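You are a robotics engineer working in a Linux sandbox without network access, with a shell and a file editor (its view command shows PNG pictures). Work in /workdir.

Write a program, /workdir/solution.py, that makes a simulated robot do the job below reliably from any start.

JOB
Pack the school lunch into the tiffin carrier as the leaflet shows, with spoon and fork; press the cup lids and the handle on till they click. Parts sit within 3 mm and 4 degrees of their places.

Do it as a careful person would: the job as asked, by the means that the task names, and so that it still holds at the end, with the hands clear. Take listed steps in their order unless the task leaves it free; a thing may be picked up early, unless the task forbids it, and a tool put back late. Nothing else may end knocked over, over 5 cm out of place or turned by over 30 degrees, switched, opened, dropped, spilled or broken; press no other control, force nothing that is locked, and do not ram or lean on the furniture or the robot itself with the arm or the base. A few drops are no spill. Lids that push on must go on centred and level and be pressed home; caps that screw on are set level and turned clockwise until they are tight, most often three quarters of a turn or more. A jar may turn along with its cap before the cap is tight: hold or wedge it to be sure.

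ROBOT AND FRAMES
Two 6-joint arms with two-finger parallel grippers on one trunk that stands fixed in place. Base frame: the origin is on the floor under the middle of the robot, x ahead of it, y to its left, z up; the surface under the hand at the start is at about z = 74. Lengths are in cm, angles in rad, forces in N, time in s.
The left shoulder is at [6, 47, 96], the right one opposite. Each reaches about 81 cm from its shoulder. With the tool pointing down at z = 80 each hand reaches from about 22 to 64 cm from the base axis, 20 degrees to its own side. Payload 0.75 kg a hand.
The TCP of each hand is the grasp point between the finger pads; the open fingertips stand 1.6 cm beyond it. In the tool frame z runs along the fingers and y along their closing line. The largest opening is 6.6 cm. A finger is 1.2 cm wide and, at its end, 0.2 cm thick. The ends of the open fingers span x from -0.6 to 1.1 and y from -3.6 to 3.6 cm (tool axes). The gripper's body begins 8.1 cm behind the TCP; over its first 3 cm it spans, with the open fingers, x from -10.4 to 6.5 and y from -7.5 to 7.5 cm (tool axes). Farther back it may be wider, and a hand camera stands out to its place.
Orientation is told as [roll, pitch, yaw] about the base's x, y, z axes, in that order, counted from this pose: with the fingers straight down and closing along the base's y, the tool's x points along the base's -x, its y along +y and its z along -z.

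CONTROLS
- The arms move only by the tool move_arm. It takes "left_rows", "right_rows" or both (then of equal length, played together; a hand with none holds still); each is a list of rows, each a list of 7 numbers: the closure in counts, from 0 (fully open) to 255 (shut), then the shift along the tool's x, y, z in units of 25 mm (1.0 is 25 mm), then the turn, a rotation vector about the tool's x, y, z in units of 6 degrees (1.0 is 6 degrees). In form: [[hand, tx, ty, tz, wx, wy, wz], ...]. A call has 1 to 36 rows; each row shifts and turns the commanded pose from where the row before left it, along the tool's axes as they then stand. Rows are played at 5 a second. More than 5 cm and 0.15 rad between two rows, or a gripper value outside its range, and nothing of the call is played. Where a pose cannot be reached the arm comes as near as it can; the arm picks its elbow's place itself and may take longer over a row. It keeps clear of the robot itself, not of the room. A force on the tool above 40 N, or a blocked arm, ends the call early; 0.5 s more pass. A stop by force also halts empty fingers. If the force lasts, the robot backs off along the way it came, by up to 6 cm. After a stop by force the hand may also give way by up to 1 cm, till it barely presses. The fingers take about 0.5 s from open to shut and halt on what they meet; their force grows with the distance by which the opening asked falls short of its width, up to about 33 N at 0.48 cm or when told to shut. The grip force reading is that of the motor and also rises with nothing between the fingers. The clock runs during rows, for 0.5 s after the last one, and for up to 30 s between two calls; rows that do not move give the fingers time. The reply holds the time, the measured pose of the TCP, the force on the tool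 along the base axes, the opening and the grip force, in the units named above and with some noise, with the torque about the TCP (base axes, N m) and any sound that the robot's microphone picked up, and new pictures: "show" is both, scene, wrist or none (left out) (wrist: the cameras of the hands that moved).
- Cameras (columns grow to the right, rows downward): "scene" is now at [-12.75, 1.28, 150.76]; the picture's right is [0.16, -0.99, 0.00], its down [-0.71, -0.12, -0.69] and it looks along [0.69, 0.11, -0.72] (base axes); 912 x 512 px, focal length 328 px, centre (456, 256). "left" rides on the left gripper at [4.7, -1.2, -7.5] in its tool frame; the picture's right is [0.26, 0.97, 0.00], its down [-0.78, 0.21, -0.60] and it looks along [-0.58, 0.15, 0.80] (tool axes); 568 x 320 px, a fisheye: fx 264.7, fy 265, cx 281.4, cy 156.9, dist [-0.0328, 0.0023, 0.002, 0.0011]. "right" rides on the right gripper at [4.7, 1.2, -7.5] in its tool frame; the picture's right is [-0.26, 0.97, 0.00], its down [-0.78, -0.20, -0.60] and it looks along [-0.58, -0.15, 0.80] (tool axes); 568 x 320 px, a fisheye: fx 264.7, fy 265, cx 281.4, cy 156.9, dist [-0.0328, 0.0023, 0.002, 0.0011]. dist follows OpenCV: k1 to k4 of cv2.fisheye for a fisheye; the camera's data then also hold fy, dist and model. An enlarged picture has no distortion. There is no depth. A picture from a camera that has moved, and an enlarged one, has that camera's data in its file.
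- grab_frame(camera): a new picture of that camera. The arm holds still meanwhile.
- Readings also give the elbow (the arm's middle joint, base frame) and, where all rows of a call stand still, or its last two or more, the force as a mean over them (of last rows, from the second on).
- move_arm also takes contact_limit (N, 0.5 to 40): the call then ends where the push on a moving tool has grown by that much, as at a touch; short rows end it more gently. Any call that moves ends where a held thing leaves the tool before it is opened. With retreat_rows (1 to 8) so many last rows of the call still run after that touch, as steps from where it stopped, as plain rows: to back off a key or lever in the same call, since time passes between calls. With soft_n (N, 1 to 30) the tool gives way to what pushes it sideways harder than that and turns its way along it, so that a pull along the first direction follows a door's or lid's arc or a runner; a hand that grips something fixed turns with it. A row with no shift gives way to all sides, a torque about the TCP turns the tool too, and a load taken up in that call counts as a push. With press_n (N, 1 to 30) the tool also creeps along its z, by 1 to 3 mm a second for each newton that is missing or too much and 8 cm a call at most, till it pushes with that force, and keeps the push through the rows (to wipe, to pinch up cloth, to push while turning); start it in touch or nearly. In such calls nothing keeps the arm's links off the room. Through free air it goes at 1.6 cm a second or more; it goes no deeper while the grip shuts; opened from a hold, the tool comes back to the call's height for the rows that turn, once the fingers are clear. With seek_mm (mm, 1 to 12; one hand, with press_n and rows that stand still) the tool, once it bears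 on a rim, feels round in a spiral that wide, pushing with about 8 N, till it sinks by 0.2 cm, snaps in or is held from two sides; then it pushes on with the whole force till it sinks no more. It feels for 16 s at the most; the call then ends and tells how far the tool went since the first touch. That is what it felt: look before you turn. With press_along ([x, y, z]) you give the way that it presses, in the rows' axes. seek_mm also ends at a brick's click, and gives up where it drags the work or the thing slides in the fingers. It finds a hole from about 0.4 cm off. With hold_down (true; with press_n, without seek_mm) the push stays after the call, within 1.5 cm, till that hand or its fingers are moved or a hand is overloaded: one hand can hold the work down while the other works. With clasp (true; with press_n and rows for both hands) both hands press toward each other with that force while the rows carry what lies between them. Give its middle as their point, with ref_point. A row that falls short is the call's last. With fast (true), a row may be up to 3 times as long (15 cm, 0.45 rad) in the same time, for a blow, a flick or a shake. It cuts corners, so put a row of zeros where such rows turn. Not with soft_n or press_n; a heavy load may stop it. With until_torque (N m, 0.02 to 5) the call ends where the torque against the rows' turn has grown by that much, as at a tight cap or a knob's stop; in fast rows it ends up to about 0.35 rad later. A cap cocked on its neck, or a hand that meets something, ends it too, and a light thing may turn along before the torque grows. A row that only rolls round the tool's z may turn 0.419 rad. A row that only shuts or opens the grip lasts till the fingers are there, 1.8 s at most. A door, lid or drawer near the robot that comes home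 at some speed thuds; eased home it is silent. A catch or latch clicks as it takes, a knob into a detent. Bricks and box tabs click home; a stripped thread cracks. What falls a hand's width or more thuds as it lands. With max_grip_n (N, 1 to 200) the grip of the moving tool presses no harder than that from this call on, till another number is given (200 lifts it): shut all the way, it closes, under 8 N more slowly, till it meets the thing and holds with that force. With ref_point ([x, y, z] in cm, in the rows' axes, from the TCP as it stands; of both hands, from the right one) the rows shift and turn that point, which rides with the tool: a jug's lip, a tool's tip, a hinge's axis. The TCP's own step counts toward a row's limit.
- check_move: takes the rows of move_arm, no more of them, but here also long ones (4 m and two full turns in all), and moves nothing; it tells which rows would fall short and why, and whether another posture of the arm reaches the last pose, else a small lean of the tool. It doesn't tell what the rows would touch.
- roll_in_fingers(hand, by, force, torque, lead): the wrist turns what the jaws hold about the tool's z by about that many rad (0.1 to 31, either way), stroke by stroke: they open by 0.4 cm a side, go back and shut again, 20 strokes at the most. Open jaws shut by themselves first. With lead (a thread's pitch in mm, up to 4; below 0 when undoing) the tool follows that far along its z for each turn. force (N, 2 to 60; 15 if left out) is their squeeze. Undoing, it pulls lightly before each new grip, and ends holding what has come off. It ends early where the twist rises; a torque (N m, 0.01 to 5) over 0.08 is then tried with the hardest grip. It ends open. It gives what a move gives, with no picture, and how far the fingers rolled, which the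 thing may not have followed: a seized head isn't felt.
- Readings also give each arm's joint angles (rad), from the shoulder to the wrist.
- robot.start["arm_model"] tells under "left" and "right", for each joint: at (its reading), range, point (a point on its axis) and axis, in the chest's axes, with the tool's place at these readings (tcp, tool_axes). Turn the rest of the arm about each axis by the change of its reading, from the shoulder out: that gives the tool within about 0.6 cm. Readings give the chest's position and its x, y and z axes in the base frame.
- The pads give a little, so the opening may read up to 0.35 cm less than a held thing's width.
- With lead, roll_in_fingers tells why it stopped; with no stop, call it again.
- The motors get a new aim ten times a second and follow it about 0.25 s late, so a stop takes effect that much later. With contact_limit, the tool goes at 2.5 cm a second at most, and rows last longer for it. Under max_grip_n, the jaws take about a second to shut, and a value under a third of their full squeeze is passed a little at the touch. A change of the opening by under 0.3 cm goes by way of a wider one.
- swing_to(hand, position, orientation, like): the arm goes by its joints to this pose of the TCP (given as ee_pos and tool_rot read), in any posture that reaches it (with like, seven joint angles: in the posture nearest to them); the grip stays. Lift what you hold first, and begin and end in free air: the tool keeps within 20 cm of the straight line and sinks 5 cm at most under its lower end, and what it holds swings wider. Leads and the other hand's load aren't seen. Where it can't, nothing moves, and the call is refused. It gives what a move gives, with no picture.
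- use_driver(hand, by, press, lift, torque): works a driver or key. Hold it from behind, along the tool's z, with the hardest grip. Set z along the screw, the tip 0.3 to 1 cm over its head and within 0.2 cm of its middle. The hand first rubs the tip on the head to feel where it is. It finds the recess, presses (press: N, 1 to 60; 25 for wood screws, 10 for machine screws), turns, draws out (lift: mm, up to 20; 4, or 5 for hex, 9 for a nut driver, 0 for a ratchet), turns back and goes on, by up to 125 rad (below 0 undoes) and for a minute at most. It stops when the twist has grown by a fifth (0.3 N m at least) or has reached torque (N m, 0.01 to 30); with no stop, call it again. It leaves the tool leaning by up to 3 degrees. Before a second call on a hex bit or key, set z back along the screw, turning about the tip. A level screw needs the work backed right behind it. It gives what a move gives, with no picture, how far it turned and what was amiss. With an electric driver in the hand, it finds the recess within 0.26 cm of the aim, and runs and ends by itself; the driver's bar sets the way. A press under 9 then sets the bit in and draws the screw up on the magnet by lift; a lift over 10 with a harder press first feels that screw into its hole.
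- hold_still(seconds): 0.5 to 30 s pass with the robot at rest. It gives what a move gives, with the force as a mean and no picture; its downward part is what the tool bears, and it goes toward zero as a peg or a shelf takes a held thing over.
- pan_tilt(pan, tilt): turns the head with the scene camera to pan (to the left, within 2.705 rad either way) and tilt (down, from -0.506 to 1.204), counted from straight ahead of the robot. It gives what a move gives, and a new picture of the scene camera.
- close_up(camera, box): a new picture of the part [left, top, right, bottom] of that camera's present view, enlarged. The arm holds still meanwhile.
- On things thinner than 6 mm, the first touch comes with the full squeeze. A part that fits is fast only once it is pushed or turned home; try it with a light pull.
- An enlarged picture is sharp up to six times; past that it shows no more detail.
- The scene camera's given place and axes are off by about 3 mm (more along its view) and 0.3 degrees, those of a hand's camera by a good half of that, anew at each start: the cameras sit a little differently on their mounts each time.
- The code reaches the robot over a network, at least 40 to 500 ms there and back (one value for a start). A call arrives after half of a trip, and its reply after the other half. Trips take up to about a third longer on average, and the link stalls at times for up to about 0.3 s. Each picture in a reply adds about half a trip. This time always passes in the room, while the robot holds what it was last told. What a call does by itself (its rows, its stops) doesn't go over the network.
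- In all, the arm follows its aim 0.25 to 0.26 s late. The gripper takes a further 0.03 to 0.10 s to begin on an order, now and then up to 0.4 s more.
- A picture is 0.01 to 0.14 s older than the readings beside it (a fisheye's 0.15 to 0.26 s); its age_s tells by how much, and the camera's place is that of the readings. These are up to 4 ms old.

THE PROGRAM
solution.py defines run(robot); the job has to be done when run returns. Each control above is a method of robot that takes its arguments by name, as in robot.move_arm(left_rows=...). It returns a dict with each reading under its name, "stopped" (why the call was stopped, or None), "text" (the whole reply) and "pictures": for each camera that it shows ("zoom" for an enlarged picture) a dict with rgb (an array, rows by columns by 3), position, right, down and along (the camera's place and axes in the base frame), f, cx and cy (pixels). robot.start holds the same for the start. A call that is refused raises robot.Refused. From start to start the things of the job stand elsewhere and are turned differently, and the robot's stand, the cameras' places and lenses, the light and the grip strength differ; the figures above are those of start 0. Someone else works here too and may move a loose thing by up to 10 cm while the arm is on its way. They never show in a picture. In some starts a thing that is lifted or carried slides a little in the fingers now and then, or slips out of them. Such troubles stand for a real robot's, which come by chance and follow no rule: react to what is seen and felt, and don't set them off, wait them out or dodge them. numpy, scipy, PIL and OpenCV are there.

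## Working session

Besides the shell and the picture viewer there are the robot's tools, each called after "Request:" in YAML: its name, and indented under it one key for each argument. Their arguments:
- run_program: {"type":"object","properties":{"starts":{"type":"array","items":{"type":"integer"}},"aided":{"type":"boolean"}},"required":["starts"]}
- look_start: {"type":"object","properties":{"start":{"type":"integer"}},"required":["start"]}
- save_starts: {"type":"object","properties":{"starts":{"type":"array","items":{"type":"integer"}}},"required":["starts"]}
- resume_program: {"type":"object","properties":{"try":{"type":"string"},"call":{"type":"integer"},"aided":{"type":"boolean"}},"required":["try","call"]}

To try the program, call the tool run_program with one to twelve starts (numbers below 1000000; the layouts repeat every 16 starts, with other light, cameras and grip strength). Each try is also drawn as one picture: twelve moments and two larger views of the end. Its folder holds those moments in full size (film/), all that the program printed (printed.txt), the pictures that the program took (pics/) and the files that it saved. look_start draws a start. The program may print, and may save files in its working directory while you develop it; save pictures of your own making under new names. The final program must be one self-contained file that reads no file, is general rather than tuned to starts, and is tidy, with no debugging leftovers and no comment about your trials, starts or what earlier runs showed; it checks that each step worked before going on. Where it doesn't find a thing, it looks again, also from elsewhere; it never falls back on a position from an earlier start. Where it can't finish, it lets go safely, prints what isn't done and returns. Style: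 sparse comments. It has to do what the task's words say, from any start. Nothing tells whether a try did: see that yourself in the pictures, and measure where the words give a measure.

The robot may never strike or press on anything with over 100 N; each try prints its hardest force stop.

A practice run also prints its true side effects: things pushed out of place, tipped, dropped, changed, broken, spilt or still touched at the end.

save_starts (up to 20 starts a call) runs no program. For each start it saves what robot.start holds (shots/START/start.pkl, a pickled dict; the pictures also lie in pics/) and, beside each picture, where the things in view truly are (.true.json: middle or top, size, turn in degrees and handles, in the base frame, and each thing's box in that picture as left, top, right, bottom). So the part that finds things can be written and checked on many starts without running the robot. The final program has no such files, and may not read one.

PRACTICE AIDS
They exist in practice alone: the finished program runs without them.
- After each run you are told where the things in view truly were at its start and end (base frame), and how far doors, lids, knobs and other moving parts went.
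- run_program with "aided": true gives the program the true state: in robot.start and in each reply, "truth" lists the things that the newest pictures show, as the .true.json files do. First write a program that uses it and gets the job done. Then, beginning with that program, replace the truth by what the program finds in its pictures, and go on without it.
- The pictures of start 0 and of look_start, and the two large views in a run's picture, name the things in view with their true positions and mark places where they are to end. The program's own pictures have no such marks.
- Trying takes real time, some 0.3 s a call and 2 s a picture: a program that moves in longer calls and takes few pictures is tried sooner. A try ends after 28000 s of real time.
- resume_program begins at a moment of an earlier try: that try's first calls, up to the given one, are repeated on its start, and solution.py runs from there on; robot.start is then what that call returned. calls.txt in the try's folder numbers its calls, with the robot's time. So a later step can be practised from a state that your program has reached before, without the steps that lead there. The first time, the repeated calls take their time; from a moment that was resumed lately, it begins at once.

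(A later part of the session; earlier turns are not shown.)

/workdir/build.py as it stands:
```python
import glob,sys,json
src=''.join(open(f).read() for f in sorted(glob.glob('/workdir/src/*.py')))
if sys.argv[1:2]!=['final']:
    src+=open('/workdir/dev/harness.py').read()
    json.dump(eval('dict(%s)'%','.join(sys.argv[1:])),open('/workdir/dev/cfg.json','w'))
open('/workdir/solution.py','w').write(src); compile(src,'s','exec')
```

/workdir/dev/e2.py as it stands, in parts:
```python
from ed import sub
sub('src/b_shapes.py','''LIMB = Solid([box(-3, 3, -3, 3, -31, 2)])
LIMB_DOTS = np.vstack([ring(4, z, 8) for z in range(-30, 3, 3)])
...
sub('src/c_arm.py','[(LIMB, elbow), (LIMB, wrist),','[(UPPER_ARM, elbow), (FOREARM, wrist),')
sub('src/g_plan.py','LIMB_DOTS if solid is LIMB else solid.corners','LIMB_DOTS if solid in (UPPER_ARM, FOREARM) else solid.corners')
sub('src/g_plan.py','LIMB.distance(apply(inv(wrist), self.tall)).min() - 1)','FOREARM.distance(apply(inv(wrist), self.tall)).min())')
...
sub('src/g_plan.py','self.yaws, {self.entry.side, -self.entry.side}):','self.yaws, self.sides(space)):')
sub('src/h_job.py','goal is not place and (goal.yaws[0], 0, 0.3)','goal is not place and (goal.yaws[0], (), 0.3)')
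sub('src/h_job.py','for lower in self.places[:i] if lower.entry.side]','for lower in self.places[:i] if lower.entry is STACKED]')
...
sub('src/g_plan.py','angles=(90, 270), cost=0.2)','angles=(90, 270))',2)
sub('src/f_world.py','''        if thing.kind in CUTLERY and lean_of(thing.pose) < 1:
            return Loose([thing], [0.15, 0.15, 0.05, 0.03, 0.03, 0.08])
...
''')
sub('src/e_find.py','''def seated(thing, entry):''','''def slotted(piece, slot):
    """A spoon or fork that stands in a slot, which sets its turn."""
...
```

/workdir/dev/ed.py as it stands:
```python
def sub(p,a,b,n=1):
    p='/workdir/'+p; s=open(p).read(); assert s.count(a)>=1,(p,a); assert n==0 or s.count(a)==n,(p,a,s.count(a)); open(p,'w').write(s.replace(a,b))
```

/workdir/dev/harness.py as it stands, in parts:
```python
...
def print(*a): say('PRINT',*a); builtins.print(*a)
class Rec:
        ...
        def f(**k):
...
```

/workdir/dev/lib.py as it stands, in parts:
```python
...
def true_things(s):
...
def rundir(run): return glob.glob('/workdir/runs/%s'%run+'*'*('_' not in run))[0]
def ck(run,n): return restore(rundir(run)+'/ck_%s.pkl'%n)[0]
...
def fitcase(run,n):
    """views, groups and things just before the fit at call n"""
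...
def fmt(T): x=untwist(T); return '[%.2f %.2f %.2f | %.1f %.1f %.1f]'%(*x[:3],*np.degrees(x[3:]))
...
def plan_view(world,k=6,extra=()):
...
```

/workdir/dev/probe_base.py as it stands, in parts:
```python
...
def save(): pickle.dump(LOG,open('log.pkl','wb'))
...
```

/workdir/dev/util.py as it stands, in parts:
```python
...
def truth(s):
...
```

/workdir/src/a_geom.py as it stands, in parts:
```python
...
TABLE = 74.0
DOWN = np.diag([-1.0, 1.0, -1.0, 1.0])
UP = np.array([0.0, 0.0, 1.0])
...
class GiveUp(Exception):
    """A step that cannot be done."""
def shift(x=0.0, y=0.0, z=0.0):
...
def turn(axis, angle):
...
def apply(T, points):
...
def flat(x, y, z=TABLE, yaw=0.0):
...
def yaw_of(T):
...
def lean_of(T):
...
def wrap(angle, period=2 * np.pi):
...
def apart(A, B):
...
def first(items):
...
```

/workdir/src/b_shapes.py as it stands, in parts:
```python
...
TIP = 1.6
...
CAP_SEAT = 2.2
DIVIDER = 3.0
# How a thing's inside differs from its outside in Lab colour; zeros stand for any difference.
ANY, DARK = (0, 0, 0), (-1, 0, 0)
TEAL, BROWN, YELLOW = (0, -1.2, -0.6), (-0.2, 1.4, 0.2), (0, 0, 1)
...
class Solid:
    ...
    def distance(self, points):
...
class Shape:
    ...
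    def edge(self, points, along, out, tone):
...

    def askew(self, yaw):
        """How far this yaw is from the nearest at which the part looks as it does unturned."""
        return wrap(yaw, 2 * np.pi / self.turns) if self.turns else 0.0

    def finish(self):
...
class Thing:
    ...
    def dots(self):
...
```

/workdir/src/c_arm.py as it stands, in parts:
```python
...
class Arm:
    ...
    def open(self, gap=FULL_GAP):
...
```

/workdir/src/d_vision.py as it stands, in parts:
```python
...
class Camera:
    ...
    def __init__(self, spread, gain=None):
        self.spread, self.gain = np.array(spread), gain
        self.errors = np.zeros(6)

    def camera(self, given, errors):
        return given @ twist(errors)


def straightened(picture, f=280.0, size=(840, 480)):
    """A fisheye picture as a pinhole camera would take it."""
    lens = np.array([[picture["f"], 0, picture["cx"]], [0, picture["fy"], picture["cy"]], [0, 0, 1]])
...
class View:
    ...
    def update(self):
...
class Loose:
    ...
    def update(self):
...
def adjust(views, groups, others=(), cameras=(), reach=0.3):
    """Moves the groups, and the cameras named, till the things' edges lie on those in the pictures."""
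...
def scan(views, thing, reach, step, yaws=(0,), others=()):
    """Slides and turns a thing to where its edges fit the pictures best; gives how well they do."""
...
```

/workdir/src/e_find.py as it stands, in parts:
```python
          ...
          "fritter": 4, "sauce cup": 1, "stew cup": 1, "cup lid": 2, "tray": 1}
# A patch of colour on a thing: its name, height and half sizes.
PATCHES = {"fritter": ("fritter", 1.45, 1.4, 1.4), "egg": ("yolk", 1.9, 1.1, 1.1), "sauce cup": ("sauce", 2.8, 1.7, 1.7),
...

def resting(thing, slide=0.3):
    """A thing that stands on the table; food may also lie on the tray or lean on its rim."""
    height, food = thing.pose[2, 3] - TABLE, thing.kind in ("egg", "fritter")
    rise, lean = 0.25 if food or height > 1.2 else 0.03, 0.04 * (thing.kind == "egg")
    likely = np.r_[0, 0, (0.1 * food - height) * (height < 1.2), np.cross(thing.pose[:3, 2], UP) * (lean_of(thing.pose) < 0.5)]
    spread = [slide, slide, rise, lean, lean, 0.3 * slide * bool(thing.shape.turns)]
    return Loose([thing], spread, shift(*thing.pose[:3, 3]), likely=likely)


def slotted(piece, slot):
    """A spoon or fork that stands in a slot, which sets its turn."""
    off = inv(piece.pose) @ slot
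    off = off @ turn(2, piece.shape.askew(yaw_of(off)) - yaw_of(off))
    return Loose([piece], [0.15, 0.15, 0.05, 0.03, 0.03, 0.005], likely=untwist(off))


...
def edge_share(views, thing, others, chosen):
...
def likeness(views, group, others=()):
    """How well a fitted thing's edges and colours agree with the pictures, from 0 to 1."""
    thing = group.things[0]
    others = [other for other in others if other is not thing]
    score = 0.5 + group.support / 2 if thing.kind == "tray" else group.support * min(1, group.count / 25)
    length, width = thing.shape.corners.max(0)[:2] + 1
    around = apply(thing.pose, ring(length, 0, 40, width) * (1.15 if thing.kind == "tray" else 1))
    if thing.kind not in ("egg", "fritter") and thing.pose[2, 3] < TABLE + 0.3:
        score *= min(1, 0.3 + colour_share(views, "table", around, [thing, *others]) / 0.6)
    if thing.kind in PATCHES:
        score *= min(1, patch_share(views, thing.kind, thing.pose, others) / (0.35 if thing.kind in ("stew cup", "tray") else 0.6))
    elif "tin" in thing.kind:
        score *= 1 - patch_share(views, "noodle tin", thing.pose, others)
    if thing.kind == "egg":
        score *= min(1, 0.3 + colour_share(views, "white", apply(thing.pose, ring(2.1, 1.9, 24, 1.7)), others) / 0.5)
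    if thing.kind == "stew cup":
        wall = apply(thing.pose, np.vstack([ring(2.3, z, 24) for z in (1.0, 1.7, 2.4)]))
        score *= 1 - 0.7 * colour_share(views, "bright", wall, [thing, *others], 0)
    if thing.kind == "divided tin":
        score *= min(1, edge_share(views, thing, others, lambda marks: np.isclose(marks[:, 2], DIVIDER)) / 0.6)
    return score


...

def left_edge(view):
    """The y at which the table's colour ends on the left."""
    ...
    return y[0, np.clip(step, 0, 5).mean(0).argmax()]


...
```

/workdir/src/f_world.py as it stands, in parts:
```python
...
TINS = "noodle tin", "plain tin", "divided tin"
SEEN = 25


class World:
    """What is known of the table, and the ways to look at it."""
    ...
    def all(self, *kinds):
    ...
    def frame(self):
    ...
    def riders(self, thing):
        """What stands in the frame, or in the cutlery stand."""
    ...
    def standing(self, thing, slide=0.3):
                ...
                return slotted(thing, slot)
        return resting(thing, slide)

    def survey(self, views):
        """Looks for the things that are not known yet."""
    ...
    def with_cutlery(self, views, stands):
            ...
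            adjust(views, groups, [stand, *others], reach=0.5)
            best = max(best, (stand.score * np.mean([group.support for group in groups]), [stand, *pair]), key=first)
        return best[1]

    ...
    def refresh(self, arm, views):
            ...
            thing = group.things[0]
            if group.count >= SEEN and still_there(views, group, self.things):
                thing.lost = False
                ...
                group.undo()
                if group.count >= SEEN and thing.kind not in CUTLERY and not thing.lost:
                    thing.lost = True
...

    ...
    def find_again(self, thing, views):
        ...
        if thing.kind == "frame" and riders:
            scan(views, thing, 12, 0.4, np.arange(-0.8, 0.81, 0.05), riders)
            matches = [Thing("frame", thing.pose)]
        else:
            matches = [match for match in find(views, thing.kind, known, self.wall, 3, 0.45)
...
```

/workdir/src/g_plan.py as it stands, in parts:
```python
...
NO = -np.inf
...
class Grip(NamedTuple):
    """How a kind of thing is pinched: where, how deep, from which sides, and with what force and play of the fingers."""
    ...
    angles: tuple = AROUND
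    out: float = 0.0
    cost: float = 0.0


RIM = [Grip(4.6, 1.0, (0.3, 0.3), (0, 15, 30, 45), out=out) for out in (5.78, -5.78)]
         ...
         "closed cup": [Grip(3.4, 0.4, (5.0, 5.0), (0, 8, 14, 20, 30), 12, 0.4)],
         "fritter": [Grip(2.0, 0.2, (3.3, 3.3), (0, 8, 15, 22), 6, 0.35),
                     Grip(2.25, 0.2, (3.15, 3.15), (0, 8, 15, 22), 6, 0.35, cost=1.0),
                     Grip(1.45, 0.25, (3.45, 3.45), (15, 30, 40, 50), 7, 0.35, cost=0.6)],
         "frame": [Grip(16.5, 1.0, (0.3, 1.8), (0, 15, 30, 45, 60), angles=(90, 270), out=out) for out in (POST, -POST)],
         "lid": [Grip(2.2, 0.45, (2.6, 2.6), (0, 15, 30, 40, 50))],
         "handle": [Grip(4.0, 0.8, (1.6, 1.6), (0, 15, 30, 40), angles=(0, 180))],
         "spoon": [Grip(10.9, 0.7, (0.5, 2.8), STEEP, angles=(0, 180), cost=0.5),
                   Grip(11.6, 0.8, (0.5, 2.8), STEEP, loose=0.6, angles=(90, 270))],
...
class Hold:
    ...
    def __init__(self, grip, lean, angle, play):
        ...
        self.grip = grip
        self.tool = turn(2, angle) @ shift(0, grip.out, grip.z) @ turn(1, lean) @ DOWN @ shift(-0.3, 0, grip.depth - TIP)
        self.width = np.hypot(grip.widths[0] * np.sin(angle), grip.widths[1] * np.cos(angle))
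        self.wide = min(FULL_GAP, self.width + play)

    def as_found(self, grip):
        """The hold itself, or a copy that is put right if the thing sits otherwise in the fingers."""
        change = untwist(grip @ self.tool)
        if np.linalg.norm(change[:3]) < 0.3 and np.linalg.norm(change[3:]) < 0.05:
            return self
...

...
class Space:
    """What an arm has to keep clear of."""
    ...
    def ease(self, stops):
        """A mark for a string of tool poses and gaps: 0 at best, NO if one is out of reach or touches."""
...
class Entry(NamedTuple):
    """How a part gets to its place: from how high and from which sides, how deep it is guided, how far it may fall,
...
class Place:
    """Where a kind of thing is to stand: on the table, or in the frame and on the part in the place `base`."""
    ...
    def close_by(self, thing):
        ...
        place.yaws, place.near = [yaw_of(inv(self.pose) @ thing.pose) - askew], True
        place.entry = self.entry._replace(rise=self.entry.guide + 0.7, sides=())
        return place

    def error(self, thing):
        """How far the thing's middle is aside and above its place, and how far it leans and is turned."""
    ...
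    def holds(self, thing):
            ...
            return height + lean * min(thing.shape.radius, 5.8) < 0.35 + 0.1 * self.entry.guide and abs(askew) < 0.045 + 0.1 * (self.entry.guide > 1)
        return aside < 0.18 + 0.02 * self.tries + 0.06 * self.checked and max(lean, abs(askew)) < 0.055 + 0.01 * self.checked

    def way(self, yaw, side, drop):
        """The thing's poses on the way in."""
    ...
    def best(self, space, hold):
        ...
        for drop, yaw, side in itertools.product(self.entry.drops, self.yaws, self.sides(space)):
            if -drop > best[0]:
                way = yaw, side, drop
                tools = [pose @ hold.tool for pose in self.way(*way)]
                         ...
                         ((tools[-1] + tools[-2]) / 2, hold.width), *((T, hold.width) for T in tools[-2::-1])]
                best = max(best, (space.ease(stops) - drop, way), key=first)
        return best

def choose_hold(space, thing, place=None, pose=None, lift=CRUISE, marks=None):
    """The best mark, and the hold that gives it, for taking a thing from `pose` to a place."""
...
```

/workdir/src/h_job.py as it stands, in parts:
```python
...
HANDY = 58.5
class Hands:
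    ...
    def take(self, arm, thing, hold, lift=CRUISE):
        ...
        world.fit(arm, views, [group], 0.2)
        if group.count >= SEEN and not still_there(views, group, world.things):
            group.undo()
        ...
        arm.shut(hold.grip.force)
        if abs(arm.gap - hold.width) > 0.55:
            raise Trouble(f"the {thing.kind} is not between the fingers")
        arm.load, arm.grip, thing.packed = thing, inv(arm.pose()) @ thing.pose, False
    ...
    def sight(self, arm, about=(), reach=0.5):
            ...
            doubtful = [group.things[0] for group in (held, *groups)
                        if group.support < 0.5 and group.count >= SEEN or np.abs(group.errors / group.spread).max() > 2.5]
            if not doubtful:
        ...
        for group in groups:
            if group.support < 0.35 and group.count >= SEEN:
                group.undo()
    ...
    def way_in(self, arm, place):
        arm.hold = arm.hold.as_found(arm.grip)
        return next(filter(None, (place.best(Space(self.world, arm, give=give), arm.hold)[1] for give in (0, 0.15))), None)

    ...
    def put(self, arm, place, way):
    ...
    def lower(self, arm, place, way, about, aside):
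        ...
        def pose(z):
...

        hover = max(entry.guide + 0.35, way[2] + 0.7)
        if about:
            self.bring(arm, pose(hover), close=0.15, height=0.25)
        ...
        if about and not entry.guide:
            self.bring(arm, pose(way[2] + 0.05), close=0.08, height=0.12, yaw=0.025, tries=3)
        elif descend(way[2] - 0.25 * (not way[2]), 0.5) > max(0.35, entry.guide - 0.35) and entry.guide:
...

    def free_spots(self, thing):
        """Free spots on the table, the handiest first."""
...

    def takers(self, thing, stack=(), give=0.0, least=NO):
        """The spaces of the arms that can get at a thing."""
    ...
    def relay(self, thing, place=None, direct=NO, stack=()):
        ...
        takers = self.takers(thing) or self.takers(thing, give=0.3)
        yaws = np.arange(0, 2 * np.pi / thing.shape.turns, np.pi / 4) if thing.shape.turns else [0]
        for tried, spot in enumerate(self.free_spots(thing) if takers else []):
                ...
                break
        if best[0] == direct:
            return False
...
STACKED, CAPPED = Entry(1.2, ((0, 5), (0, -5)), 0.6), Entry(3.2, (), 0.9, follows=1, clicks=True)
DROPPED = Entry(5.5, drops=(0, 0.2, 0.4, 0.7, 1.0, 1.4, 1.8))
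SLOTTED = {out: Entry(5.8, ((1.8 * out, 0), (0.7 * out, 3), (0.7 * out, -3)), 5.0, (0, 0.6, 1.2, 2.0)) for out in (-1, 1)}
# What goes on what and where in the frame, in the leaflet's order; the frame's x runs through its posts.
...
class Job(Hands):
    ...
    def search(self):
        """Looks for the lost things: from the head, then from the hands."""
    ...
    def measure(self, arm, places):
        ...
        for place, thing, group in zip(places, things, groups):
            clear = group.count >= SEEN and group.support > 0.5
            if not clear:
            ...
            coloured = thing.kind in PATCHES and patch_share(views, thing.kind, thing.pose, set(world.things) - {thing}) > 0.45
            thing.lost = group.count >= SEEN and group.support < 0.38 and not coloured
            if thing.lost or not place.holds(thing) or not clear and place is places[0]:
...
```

View /workdir/pics/a.png

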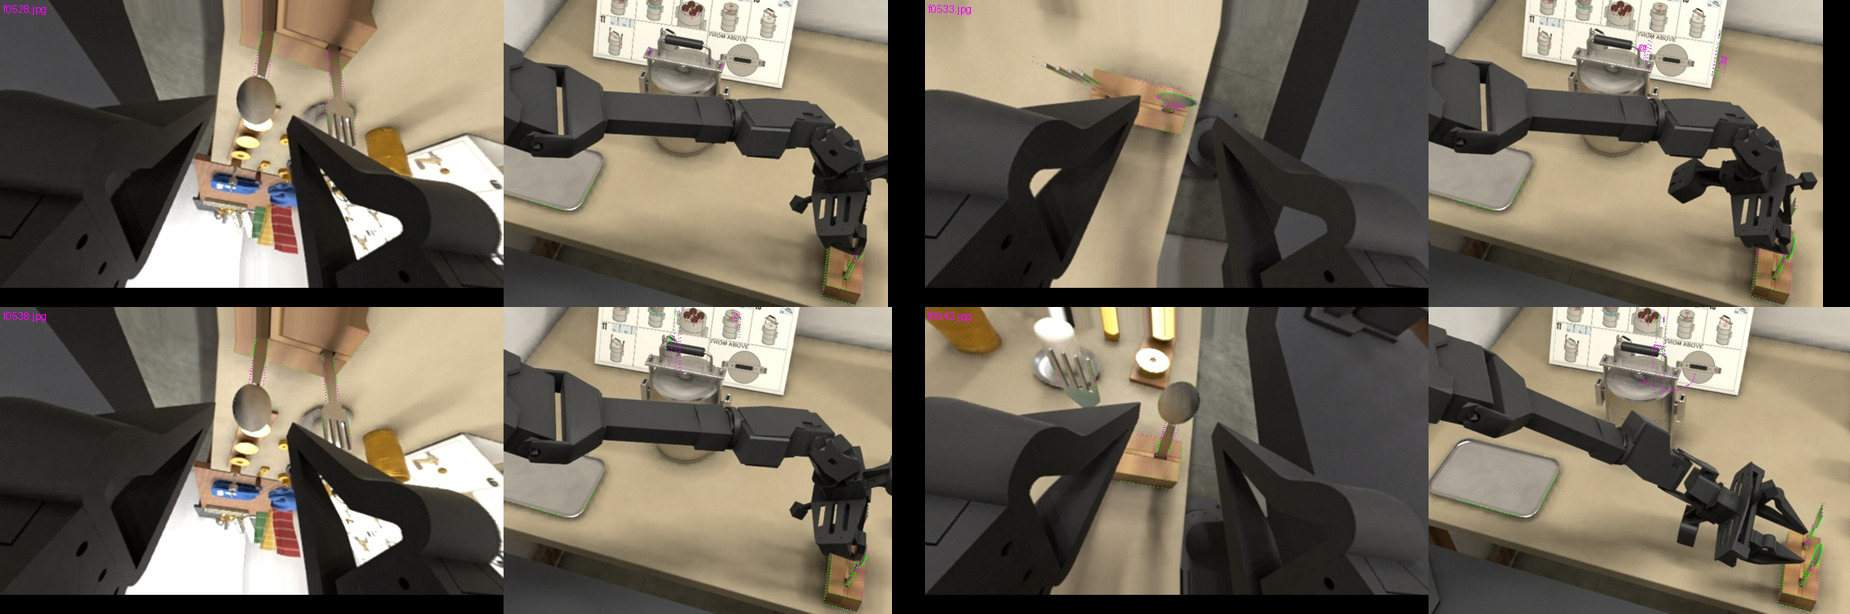

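```bash
cd /workdir/runs; python3 - <<'E'
import glob,re,numpy as np
for d in sorted(glob.glob('0[12]*')):
    try: L=open(d+'/log.txt').read().splitlines()
    except: continue
    for i,l in enumerate(L):
        m=re.search(r'FIND (.*) True \[(.*)\] -> \[(.*)\]',l)
        if m:
            a,b=(np.array(m[k].split(),float) for k in (2,3))
            if np.hypot(*(a-b)[:2])>1 and not(d=='022_start7' and m[1]=='frame'):
                prev=[x for x in L[:i] if 'TAKE' in x or 'PUT' in x][-1:]
                print(d,l[:4],m[1],a,b,'%.1f'%np.hypot(*(a-b)[:2]),'after:',prev[0][12:40] if prev else '')
E
```

```text
015_start4   31 noodle tin [60.28 40.21 73.94] [65.93 37.1  73.98] 6.4 after: TAKE left noodle tin [60.28 
016_start6  175 sauce cup [ 33.04 -16.59  73.98] [ 35.49 -14.92  74.08] 3.0 after: TAKE right sauce cup [ 33.04
016_start6  285 divided tin [57.95  5.06 74.  ] [70.83 11.06 74.  ] 14.2 after: TAKE left stew cup [45.74  2
017_start12  278 frame [52.53 22.7  73.99] [51.33 22.3  73.99] 1.3 after: TAKE left cup lid [52.33 20.
017_start6  329 frame [54.82 22.79 73.99] [58.42 21.99 73.99] 3.7 after: TAKE left stew cup [54.06 25
017_start6  333 frame [58.42 21.99 73.99] [47.62 24.39 73.99] 11.1 after: TAKE left stew cup [50.8  24
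018_start3  446 fritter [55.   19.98 85.2 ] [49.62 23.99 86.61] 6.7 after: PUT fritter [50.77 24.26 85.
018_start3  455 fritter [49.8  23.98 86.61] [53.75 19.37 86.61] 6.1 after: TAKE left fritter [49.62 23.
018_start3  464 fritter [53.64 19.34 86.61] [55.19 19.98 85.26] 1.7 after: TAKE left fritter [53.75 19.
018_start3  491 fritter [55.22 24.15 85.2 ] [49.98 24.24 86.39] 5.2 after: PUT fritter [55.33 19.81 85.
018_start3  514 fritter [50.25 24.17 85.8 ] [52.12 18.75 88.02] 5.7 after: TAKE left fritter [50.21 24.
018_start3  525 fritter [52.   18.78 88.02] [49.54 23.91 86.49] 5.7 after: TAKE left fritter [52.12 18.
018_start3  544 frame [53.16 22.04 74.  ] [53.96 20.84 74.  ] 1.4 after: TAKE left fritter [49.43 23.
019_start0   31 frame [52.6  22.15 73.99] [62.32 21.56 73.99] 9.7 after: TAKE left noodle tin [58.26 
019_start8  244 tray [43.11 70.41 74.  ] [36.86 45.71 74.  ] 25.5 after: TAKE left cup lid [36.41  0.
022_start1  433 fritter [56.7  18.23 91.21] [55.02 20.27 85.18] 2.6 after: TAKE left fritter [56.41 20.
022_start1  485 lid [51.04  1.1  84.5 ] [57.22 -9.83 74.  ] 12.6 after: PUT lid [39. 12. 74.] way 0.
022_start3  125 plain tin [54.49 43.51 98.13] [56.58 43.09 74.  ] 2.1 after: PUT plain tin [52.86 22.27 7
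022_start3  342 fritter [38.13 48.56 79.74] [35.68 50.36 74.12] 3.0 after: TAKE left fritter [37.93 48.
022_start3  680 spoon [46.01 38.82 78.75] [66.39 31.01 74.  ] 21.8 after: PUT spoon [51. 39. 74.] way 
022_start3  689 spoon [66.39 31.01 74.  ] [69.92 25.91 74.  ] 6.2 after: TAKE left spoon [66.39 31.01
022_start4  150 sauce cup [32.65  3.62 74.  ] [38.48  3.88 73.97] 5.8 after: TAKE left sauce cup [32.65  
```

```bash
cd /workdir/dev; export OMP_NUM_THREADS=1 OPENBLAS_NUM_THREADS=1; cat > t61.py <<'E'
from lib import *
J=ck('022_start1',27); W=J.world; h=W.all('handle')[0]; f=W.frame(); print(fmt(h.pose),fmt(f.pose))
P=[p for p in J.places if p.kind=='handle'][0]
stack=[Thing(l.kind,l.pose).dots() for l in J.places if l.entry==STACKED]
for give in (0,.15,.3):
  for st in ((),stack):
    m,hold=choose_hold(Space(W,J.left,[h],st,give),h); print(give,len(st),m,hold and np.degrees(np.pi-lean_of(hold.tool)))
im=plan_view(W); Image.fromarray(im).save('/workdir/pics/a.png')
E
timeout 550 python3 t61.py; grep -E "PRINT|handle" ../runs/022_start1/log.txt | cut -c1-200 | tail -5
```

```text
[62.76 22.21 74.00 | -0.0 -0.0 80.1] [53.09 22.52 73.99 | -0.0 -0.0 -90.3]
0 0 -inf None
0 4 -inf None
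0.15 0 -inf None
0.15 4 -inf None
0.3 0 -inf None
0.3 4 -inf None
 433  811.6 PRINT The fritter may be a little off, and the fingers can't get at it.
 482  907.9 PRINT Trying again: the right arm was stopped: stopped in row 7 (right hand): the held thing left the tool; the commanded pose is now the measured one.
 503  939.7   fit f0503 cam [-0.01 0.00 -0.00 | -0.0 -0.0 0.0] frame 0.69/231 [0.02 0.07 -0.00 | 0.0 -0.0 2.4] stand 0.75/92 [-0.00 0.01 0.00 | -0.0 -0.0 -0.0] handle 0.00/0 [0.00 0.00 0.00 | 0.0 -0.0
 543  997.5 PRINT Stopping: the handle is out of reach
 544 1002.2 PRINT left: ['handle', 'spoon', 'fork']
```

View /workdir/pics/a.png

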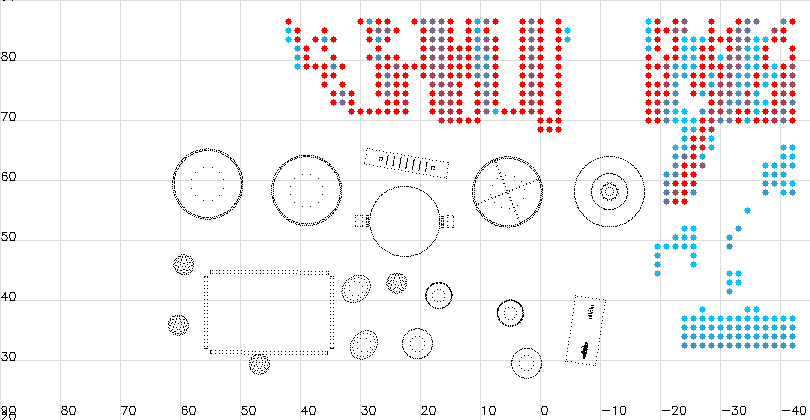

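```bash
cd /workdir/dev; export OMP_NUM_THREADS=1 OPENBLAS_NUM_THREADS=1; cat > /tmp/e1.py <<'E'
from ed import sub
g='src/g_plan.py'
sub(g,'''    out: float = 0.0
    cost: float = 0.0
''','''    out: float = 0.0
    roll: float = 0.0
    cost: float = 0.0
''')
sub(g,'''         "fritter": [Grip(2.0, 0.2, (3.3, 3.3), (0, 8, 15, 22), 6, 0.35),
                     Grip(2.25, 0.2, (3.15, 3.15), (0, 8, 15, 22), 6, 0.35, cost=1.0),
                     Grip(1.45, 0.25, (3.45, 3.45), (15, 30, 40, 50), 7, 0.35, cost=0.6)],
''','''         "fritter": [Grip(1.6, 0.25, (3.35, 3.35), (0, 8, 15, 22, 30, 40, 50), 7, 0.35),
                     *(Grip(z, 0.2, (3.15, 3.15), (8, 15, 22), 6, 0.35, cost=3 * z - 4.5) for z in (2.0, 2.2))],
''')
sub(g,'''         "handle": [Grip(4.0, 0.8, (1.6, 1.6), (0, 15, 30, 40), angles=(0, 180))],
''','''         "handle": [Grip(4.0, 0.8, (1.6, 1.6), (0, 15, 30, 40), angles=(0, 180), roll=roll, cost=2 * abs(roll))
                    for roll in (0, 0.2, -0.2, 0.4, -0.4, 0.6, -0.6)],
''')
sub(g,'''        self.tool = turn(2, angle) @ shift(0, grip.out, grip.z) @ turn(1, lean) @ DOWN @ shift(-0.3, 0, grip.depth - TIP)
''','''        self.tool = (turn(2, angle) @ shift(0, grip.out, grip.z) @ turn(0, grip.roll) @ turn(1, lean) @ DOWN
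                     @ shift(-0.3, 0, grip.depth - TIP))
''')
sub(g,'''    def as_found(self, grip):
''','''    def as_found(self, grip, slack=0.3):
''')
sub(g,'''np.linalg.norm(change[:3]) < 0.3 and''','''np.linalg.norm(change[:3]) < slack and''')
sub(g,'''        place.entry = self.entry._replace(rise=self.entry.guide + 0.7, sides=())
''','''        rise, drops = (0.35, (0, 0.2)) if self.entry.drops[0] else (self.entry.guide + 0.7, self.entry.drops)
        place.entry = self.entry._replace(rise=rise, sides=(), drops=drops)
''')
sub(g,'''        return aside < 0.18 + 0.02 * self.tries + 0.06 * self.checked and max(lean, abs(askew)) < 0.055 + 0.01 * self.checked
''','''        leeway = 0.29 if self.entry.drops[0] else 0.18 + 0.02 * self.tries + 0.06 * self.checked
        return aside < leeway and max(lean, abs(askew)) < 0.055 + 0.01 * self.checked
''')
sub(g,'''            if -drop > best[0]:
''','''            if self.entry.drops[0] - drop > best[0]:
''')
sub(g,'''(space.ease(stops) - drop, way)''','''(space.ease(stops) + self.entry.drops[0] - drop, way)''')
h='src/h_job.py'
sub(h,'''DROPPED = Entry(5.5, drops=(0, 0.2, 0.4, 0.7, 1.0, 1.4, 1.8))''','''DROPPED = Entry(5.5, drops=(0.6, 0.8, 1.0, 1.2, 1.5, 1.8))''')
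sub(h,'''Entry(5.8, ((1.8 * out''','''Entry(6.6, ((1.8 * out''')
sub(h,'''        arm.hold = arm.hold.as_found(arm.grip)
        return next''','''        arm.hold = arm.hold.as_found(arm.grip, 0.08 if place.entry.drops[0] else 0.3)
        return next''')
sub(h,'''        hover = max(entry.guide + 0.35, way[2] + 0.7)
''','''        hover = min(entry.rise, max(entry.guide + 0.35, way[2] + 0.7))
''')
sub(h,'''close=0.08, height=0.12, yaw=0.025, tries=3)''','''close=0.08, height=0.12, yaw=0.025, tries=6 if way[2] > 0.5 else 3)''')
sub(h,'''        if abs(arm.gap - hold.width) > 0.55:
''','''        if not -0.55 < arm.gap - hold.width < 0.35:
''')
sub(h,'''        if group.count >= SEEN and not still_there''','''        if group.shows() and not still_there''')
sub(h,'''if group.support < 0.5 and group.count >= SEEN or''','''if group.support < 0.5 and group.shows() or''')
sub(h,'''            if group.support < 0.35 and group.count >= SEEN:''','''            if group.support < 0.35 and group.shows():''')
sub(h,'''clear = group.count >= SEEN and''','''clear = group.shows() and''')
sub(h,'''thing.lost = group.count >= SEEN and''','''thing.lost = group.shows() and''')
f='src/f_world.py'
sub(f,'''SEEN = 25
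''','')
sub(f,'''            if group.count >= SEEN and still_there''','''            if group.shows() and still_there''')
sub(f,'''                if group.count >= SEEN and thing.kind''','''                if group.shows() and thing.kind''')
sub('src/d_vision.py','''        self.errors = np.zeros(6)
        self.update()

''','''        self.errors = np.zeros(6)
        self.update()

    def shows(self):
        """Whether enough of it was in view to judge by."""
        return self.count >= (120 if self.things[0].kind == "frame" else 25)

''')
sub(f,'''            best = max(best, (stand.score * np.mean([group.support for group in groups]), [stand, *pair]), key=first)
''','''            heads = [edge_share(views, piece, [*others, *pair], lambda marks: marks[:, 2] > 9) for piece in pair]
            best = max(best, (stand.score * np.mean(heads + [group.support for group in groups]), [stand, *pair]), key=first)
''')
sub(f,'''            scan(views, thing, 12, 0.4, np.arange(-0.8, 0.81, 0.05), riders)
            matches = [Thing("frame", thing.pose)]
''','''            matches = find_stack(views, thing, riders)
''')
sub(f,'''        return resting(thing, slide)

''','''        return resting(thing, slide, self.footing(thing) if thing.kind in ("egg", "fritter") else (0, 0.03))

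    def footing(self, food):
        """How high above the table food lies, and the doubt about that: on the tray, beside it, or near its rim."""
        inside = max((min(TRAY - np.abs(apply(inv(tray.pose), food.pose[:3, 3])[:2])) for tray in self.all("tray")), default=0)
        return (0.38, 0.08) if inside > 1.8 else (0, 0.05) if inside < -1.8 else (0.2, 0.25)

'''.replace('footing','bed'))
e='src/e_find.py'
sub(e,'''def resting(thing, slide=0.3):
    """A thing that stands on the table; food may also lie on the tray or lean on its rim."""
    height, food = thing.pose[2, 3] - TABLE, thing.kind in ("egg", "fritter")
    rise, lean = 0.25 if food or height > 1.2 else 0.03, 0.04 * (thing.kind == "egg")
    likely = np.r_[0, 0, (0.1 * food - height) * (height < 1.2), np.cross(thing.pose[:3, 2], UP) * (lean_of(thing.pose) < 0.5)]
''','''def resting(thing, slide=0.3, bed=None):
    """A thing that stands on a bed, given by its likely height and the doubt about that; food may also lean."""
    height, lean = thing.pose[2, 3] - TABLE, 0.04 * (thing.kind == "egg")
    bed, rise = (height, 0.25) if height > 1.2 else bed or ((0.15, 0.25) if thing.kind in FOOD else (0, 0.03))
    likely = np.r_[0, 0, bed - height, np.cross(thing.pose[:3, 2], UP) * (lean_of(thing.pose) < 0.5)]
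''')
sub(f,'''self.bed(thing) if thing.kind in ("egg", "fritter") else (0, 0.03))''','''thing.kind in FOOD and self.bed(thing))''')
sub(e,'''# A patch of colour on''','''FOOD = "egg", "fritter"
# A patch of colour on''')
sub(e,'''    if thing.kind not in ("egg", "fritter") and''','''    if thing.kind not in FOOD and''')
sub(e,'''[0.15, 0.15, 0.05, 0.03, 0.03, 0.005]''','''[0.15, 0.15, 0.05, 0.03, 0.05, 0.005]''')
sub(e,'''def left_edge(view):''','''def find_stack(views, frame, riders):
    """The matches for a frame with things in it: where it was, and where its edges fit best round about."""
    stack, matches = Thing("frame", frame.pose), []
    stack.shape = copy.copy(frame.shape)
    for part in riders:
        if part.shape.radius > 5:
            stack.shape.take_in(part.shape, inv(frame.pose) @ part.pose)
    for reach, step, yaws in ((1.2, 0.2, np.arange(-0.3, 0.31, 0.04)), (11, 0.4, np.arange(-0.8, 0.81, 0.05))):
        match = copy.copy(stack)
        scan(views, match, reach, step, yaws)
        group = resting(match)
        adjust(views, [group])
        match.score = group.support
        matches += [match] * bool(group.count > 250 and group.support > 0.5)
    return matches


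def left_edge(view):''')
sub('src/b_shapes.py','''    def askew(self, yaw):''','''    def take_in(self, other, pose):
        """Adds the pieces and edges of another part, which stands at this pose."""
        self.pieces = self.pieces + [apply(pose, piece) for piece in other.pieces]
        edges = other.edges
        self.edge(apply(pose, edges[:, :3]), edges[:, 3:6] @ pose[:3, :3].T, edges[:, 6:9] @ pose[:3, :3].T, edges[:, 9:])
        self.finish()

    def askew(self, yaw):''')
sub('src/b_shapes.py','''DIVIDER = 3.0
''','''DIVIDER = 3.0
TRAY = 10.8, 7.0
''')
E
PYTHONPATH=. python3 /tmp/e1.py; grep -n SEEN ../src/*.py; timeout 550 python3 t61.py; timeout 400 python3 t53.py 022_start1; python3 - <<'E'
from lib import *
for s in range(16):
    T=true_things(s); tr=[t for t in T if t.kind=='tray'][0]
    print(' '.join('%s%.1f:%.1f'%(t.kind[0],min(TRAY-np.abs(apply(inv(tr.pose),t.pose[:3,3])[:2])),t.pose[2,3]-74) for t in T if t.kind in FOOD))
E
```

```text
[62.76 22.21 74.00 | -0.0 -0.0 80.1] [53.09 22.52 73.99 | -0.0 -0.0 -90.3]
0 0 -0.48565079622568885 11.45915590261645
0 4 -inf None
0.15 0 -0.48565079622568885 11.45915590261645
0.15 4 -inf None
0.3 0 -0.48565079622568885 11.45915590261645
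0.3 4 -inf None
  take left noodle tin [58.27 38.9  73.93] lean 0 w 0.3 0 
022_start1 5.443043947219849Traceback (most recent call last):
  File "<stdin>", line 3, in <module>
IndexError: list index out of range
```

```bash
cd /workdir/dev; export OMP_NUM_THREADS=1 OPENBLAS_NUM_THREADS=1; cat > t61.py <<'E'
from lib import *
J=ck('022_start1',27); W=J.world; h=W.all('handle')[0]; f=W.frame()
P=[p for p in J.places if p.kind=='handle'][0]
stack=[Thing(l.kind,l.pose).dots() for l in J.places if l.entry==STACKED]
print(len(stack),J.takers(h,stack,least=-1.2))
S=Space(W,J.left,[h]); later=Space(W,J.left,[h],stack); marks={}
print(J.free_spots(h))
for spot in J.free_spots(h)[:3]:
    for yaw in np.arange(0,np.pi,np.pi/4):
        stop=Place('handle',flat(*spot,yaw=yaw)); print(spot,'%.2f'%yaw,choose_hold(later,h,P,stop.pose,marks=marks)[0],choose_hold(S,h,stop)[0])
print(set(t['name'] for t in truth(0)))
E
timeout 550 python3 t61.py
```

```text
4 []
[]
{'noodle tin', 'tiffin carrier frame', 'tiffin spoon', 'carrier handle', 'stew cup', 'sweet rice fritter', 'divided tin', 'plain tin', 'sauce cup', 'tiffin fork', 'boiled egg half', 'tiffin carrier lid'}
```

```bash
cd /workdir/dev; export OMP_NUM_THREADS=1 OPENBLAS_NUM_THREADS=1; cat > /tmp/e1.py <<'E'
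from ed import sub
h='/workdir/src/h_job.py'
s=open(h).read()
a=s.index('    def free_spots(self, thing):'); b=s.index('    def takers(')
s=s[:a]+'''    def free_places(self, thing, turned=True):
        """Free places on the table, the handiest first."""
        world, shape, chosen = self.world, thing.shape, []
        others = [other for other in world.things if other is not thing]
        taken = cKDTree(np.vstack([world.clutter] + [other.dots() for other in others])[:, :2])
        spots = np.stack(np.meshgrid(np.arange(30, 62.0), np.arange(-8, 58.0), TABLE + 0.4), -1).reshape(-1, 3)
        for other in others:
            spots = spots[other.shape.hull.distance(apply(inv(other.pose), spots)) > 0]
        reach, moved, to_frame = (np.linalg.norm((spots - point)[:, :2], axis=1)
                                  for point in (self.left.shoulder, thing.pose[:3, 3], world.frame().pose[:3, 3]))
        costs = 0.25 * np.maximum(reach - 48, 0) + 0.05 * moved
        costs += 99 * (reach > HANDY - 2) if thing.kind == "frame" else 0.5 * np.maximum(16 - to_frame, 0)
        footprint, options = np.unique((shape.dots * [2, 2, 0]).round(), axis=0) / 2, []
        for yaw in np.arange(0, 2 * np.pi / shape.turns, np.pi / 4) if shape.turns and turned else [yaw_of(thing.pose)]:
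            dots = (spots[:, None] + apply(turn(2, yaw), footprint))[..., :2]
            room = np.min([taken.query(dots, distance_upper_bound=4)[0], dots[..., 0] - 26, world.wall - dots[..., 1]], axis=(0, 2))
            options += [(cost - min(free, 4), yaw, *spot[:2]) for cost, free, spot in zip(costs, room, spots) if free > 1.2 and cost < 9]
        for _, yaw, x, y in sorted(options):
            if all(np.hypot(x - other[1], y - other[2]) > 4 or yaw != other[0] for other in chosen):
                chosen.append((yaw, x, y))
        return [Place(thing.kind, flat(x, y, yaw=yaw)) for yaw, x, y in chosen[:30]]

    def set_down(self, arm):
        for place in self.free_places(arm.load):
            way = self.way_in(arm, place)
            if way:
                return self.put(arm, place, way)
        raise GiveUp(f"there is no room to set the {arm.load.kind} down")

'''+s[b:]
a=s.index('        yaws = np.arange(0, 2 * np.pi / thing.shape.turns, np.pi / 4) if thing.shape.turns else [0]'); b=s.index('        if best[0] == direct:')
s=s[:a]+'''        for tried, stop in enumerate(self.free_places(thing, bool(place)) if takers else []):
            stop.yaws = stop.yaws if place else [0]
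            onward = choose_hold(later, thing, place, stop.pose, marks=marks)[0] if place else -0.2 * tried
            for space in takers if onward > best[0] else []:
                mark, hold = choose_hold(space, thing, stop)
                best = max(best, (mark + onward, space.arm, hold, stop), key=first)
            if tried >= (9 if thing.shape.turns else 2) and best[0] > NO:
                break
'''+s[b:]
open(h,'w').write(s)
E
PYTHONPATH=. python3 /tmp/e1.py; sed -i "s/    if '7' in run:.*//" t53.py; timeout 550 python3 t53.py 022_start{1,2,3,4,7,11} 020_start{5,8}
```

```text
  take left handle [62.76 22.21 74.  ] lean 11 w 1.6 -0.5643402696664317 [39. 11.]
022_start1 5.589746713638306
  take left fritter [63.27 21.84 73.99] lean 22 w 3.4 -1.7750588014431117 [33. 19.]
022_start2 31.005010843276978
  take left noodle tin [59.64 38.54 73.91] lean 0 w 0.3 0 
022_start3 3.1117165088653564
  take left noodle tin [60.15 40.04 73.96] lean 0 w 0.3 0 
022_start4 4.016087770462036
  take left noodle tin [56.26 39.83 74.  ] lean 0 w 0.3 0 
022_start7 3.0062029361724854
  take left egg [71.01 20.83 73.97] lean 35 w 4.9 -2.5346942732645372 [44. 30.]
022_start11 33.141979455947876Traceback (most recent call last):
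  File "/workdir/dev/t53.py", line 8, in <module>
    try: J.fill(J.next_place())
         ~~~~~~^^^^^^^^^^^^^^^^
  File "/workdir/src/h_job.py", line 416, in fill
    choices = [(*choose_hold(Space(world, arm, [thing]), thing, goal, None, lift, marks), thing) for thing in things]
                 ~~~~~~~~~~~^^^^^^^^^^^^^^^^^^^^^^^^^^^^^^^^^^^^^^^^^^^^^^^^^^^^^^^^^^^^
  File "/workdir/src/g_plan.py", line 298, in choose_hold
    marks[key] = place.best(space, hold)[0] if place else 0
                 ~~~~~~~~~~^^^^^^^^^^^^^
  File "/workdir/src/g_plan.py", line 269, in best
    for drop, yaw, side in itertools.product(self.entry.drops, self.yaws, self.sides(space)):
                                                                          ~~~~~~~~~~^^^^^^^
  File "/workdir/src/g_plan.py", line 263, in sides
    raised = [[(*side, z) for z in (0.4, 3, 8)] for side in self.entry.sides]
                                                            ^^^^^^^^^^^^^^^^
TypeError: 'float' object is not iterable
```

```bash
cd /workdir/dev; export OMP_NUM_THREADS=1 OPENBLAS_NUM_THREADS=1; python3 - <<'E'
import glob,re,collections
D=collections.defaultdict(list)
for d in sorted(glob.glob('/workdir/runs/02[012]*')):
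    k=None
    for l in open(d+'/log.txt'):
        m=re.search(r'TAKE \w+ (.*) \[.* w (\S+)/',l)
        if m: k,w=m[1],float(m[2])
        m=re.search(r'shut (\S+)',l)
        if m and k: D[k].append(round(float(m[1])-w,2)); k=None
for k,v in D.items(): v=sorted(v); print(k,len(v),v[:3],v[-3:])
E
cat > t62.py <<'E'
from lib import *
import re
rng=np.random.default_rng(1)
for run in sys.argv[1:]:
    L=[l for l in open(rundir(run)+'/log.txt')]; ns=[]
    for i,l in enumerate(L):
        if 'TAKE' in l:
            n=[x for x in L[i:] if ' fit ' in x][0]; ns.append(int(re.search(r'f(\d+)',n)[1]))
    o=[]
    for n in ns[1::3]:
        d=fitcase(run,n); W=World.__new__(World); W.things=d['things']; W.arms=[]
        f=W.frame(); R=W.riders(f); home=f.pose; t0=time.time()
        M=shift(*home[:3,3])@flat(*rng.uniform(-7,7,2),0,rng.uniform(-.3,.3))@shift(*-home[:3,3])
        for t in [f,*R]: t.pose=M@t.pose
        m=find_stack(d['views'],f,R)
        o.append('%d:'%len(R)+','.join('%.2f/%.1f/%.0f'%(x.score,apart(x.pose,home),np.degrees(wrap(yaw_of(x.pose)-yaw_of(home)))) for x in m)+' %.0fs'%(time.time()-t0))
    print(run,' | '.join(o))
E
timeout 550 python3 t62.py 022_start{4,3} 021_start0
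```

```text
noodle tin 10 [-0.07, -0.05, -0.04] [0.04, 0.05, 0.06]
plain tin 11 [-0.11, -0.11, -0.1] [-0.02, 0.0, 0.0]
divided tin 10 [-0.05, -0.04, 0.0] [0.02, 0.03, 0.04]
lid 20 [-0.12, -0.11, -0.11] [-0.06, -0.03, -0.03]
handle 10 [-0.16, -0.15, -0.15] [-0.12, -0.12, -0.1]
spoon 18 [-0.78, -0.78, -0.76] [-0.16, -0.15, -0.13]
fork 7 [-0.18, -0.16, -0.14] [-0.01, 0.0, 0.0]
egg 16 [-0.18, -0.14, -0.13] [-0.08, -0.07, -0.06]
sauce cup 9 [-0.13, -0.13, -0.12] [-0.09, -0.07, -0.06]
stew cup 7 [-0.13, -0.11, -0.11] [-0.09, -0.08, -0.07]
cup lid 16 [-0.02, -0.01, 0.0] [0.05, 0.07, 0.07]
closed cup 1 [-0.02] [-0.02]
fritter 54 [-1.01, -0.6, -0.59] [0.34, 0.49, 0.57]
022_start4 1:0.73/0.1/-1 4s | 4:0.84/0.2/-0 3s | 6: 4s | 6:0.85/0.2/-1 4s | 9:0.75/0.0/-1 5s | 11: 3s | 14:0.51/4.4/31 3s
022_start3 1:0.71/0.2/1 4s | 3:0.69/0.0/-0 4s | 6: 4s | 6: 4s | 8:0.68/0.1/-1 7s | 9:0.73/0.2/1 5s | 10:0.67/0.1/1 4s | 11: 4s | 13:0.65/0.0/0,0.67/0.0/-0 10s
021_start0 1:0.70/0.0/1 3s | 4: 3s | 6:0.72/0.0/-1 5s | 7:0.72/0.1/-0 5s | 9:0.76/0.2/-0 4s | 11:0.72/0.1/0 5s | 13: 2s
```

```bash
cd /workdir; sed -i 's/group.count > 250 and group.support > 0.5)/group.count > 250 and group.support > 0.58)/' src/e_find.py
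python3 build.py cpu=4000
```

```text
(no output)
```

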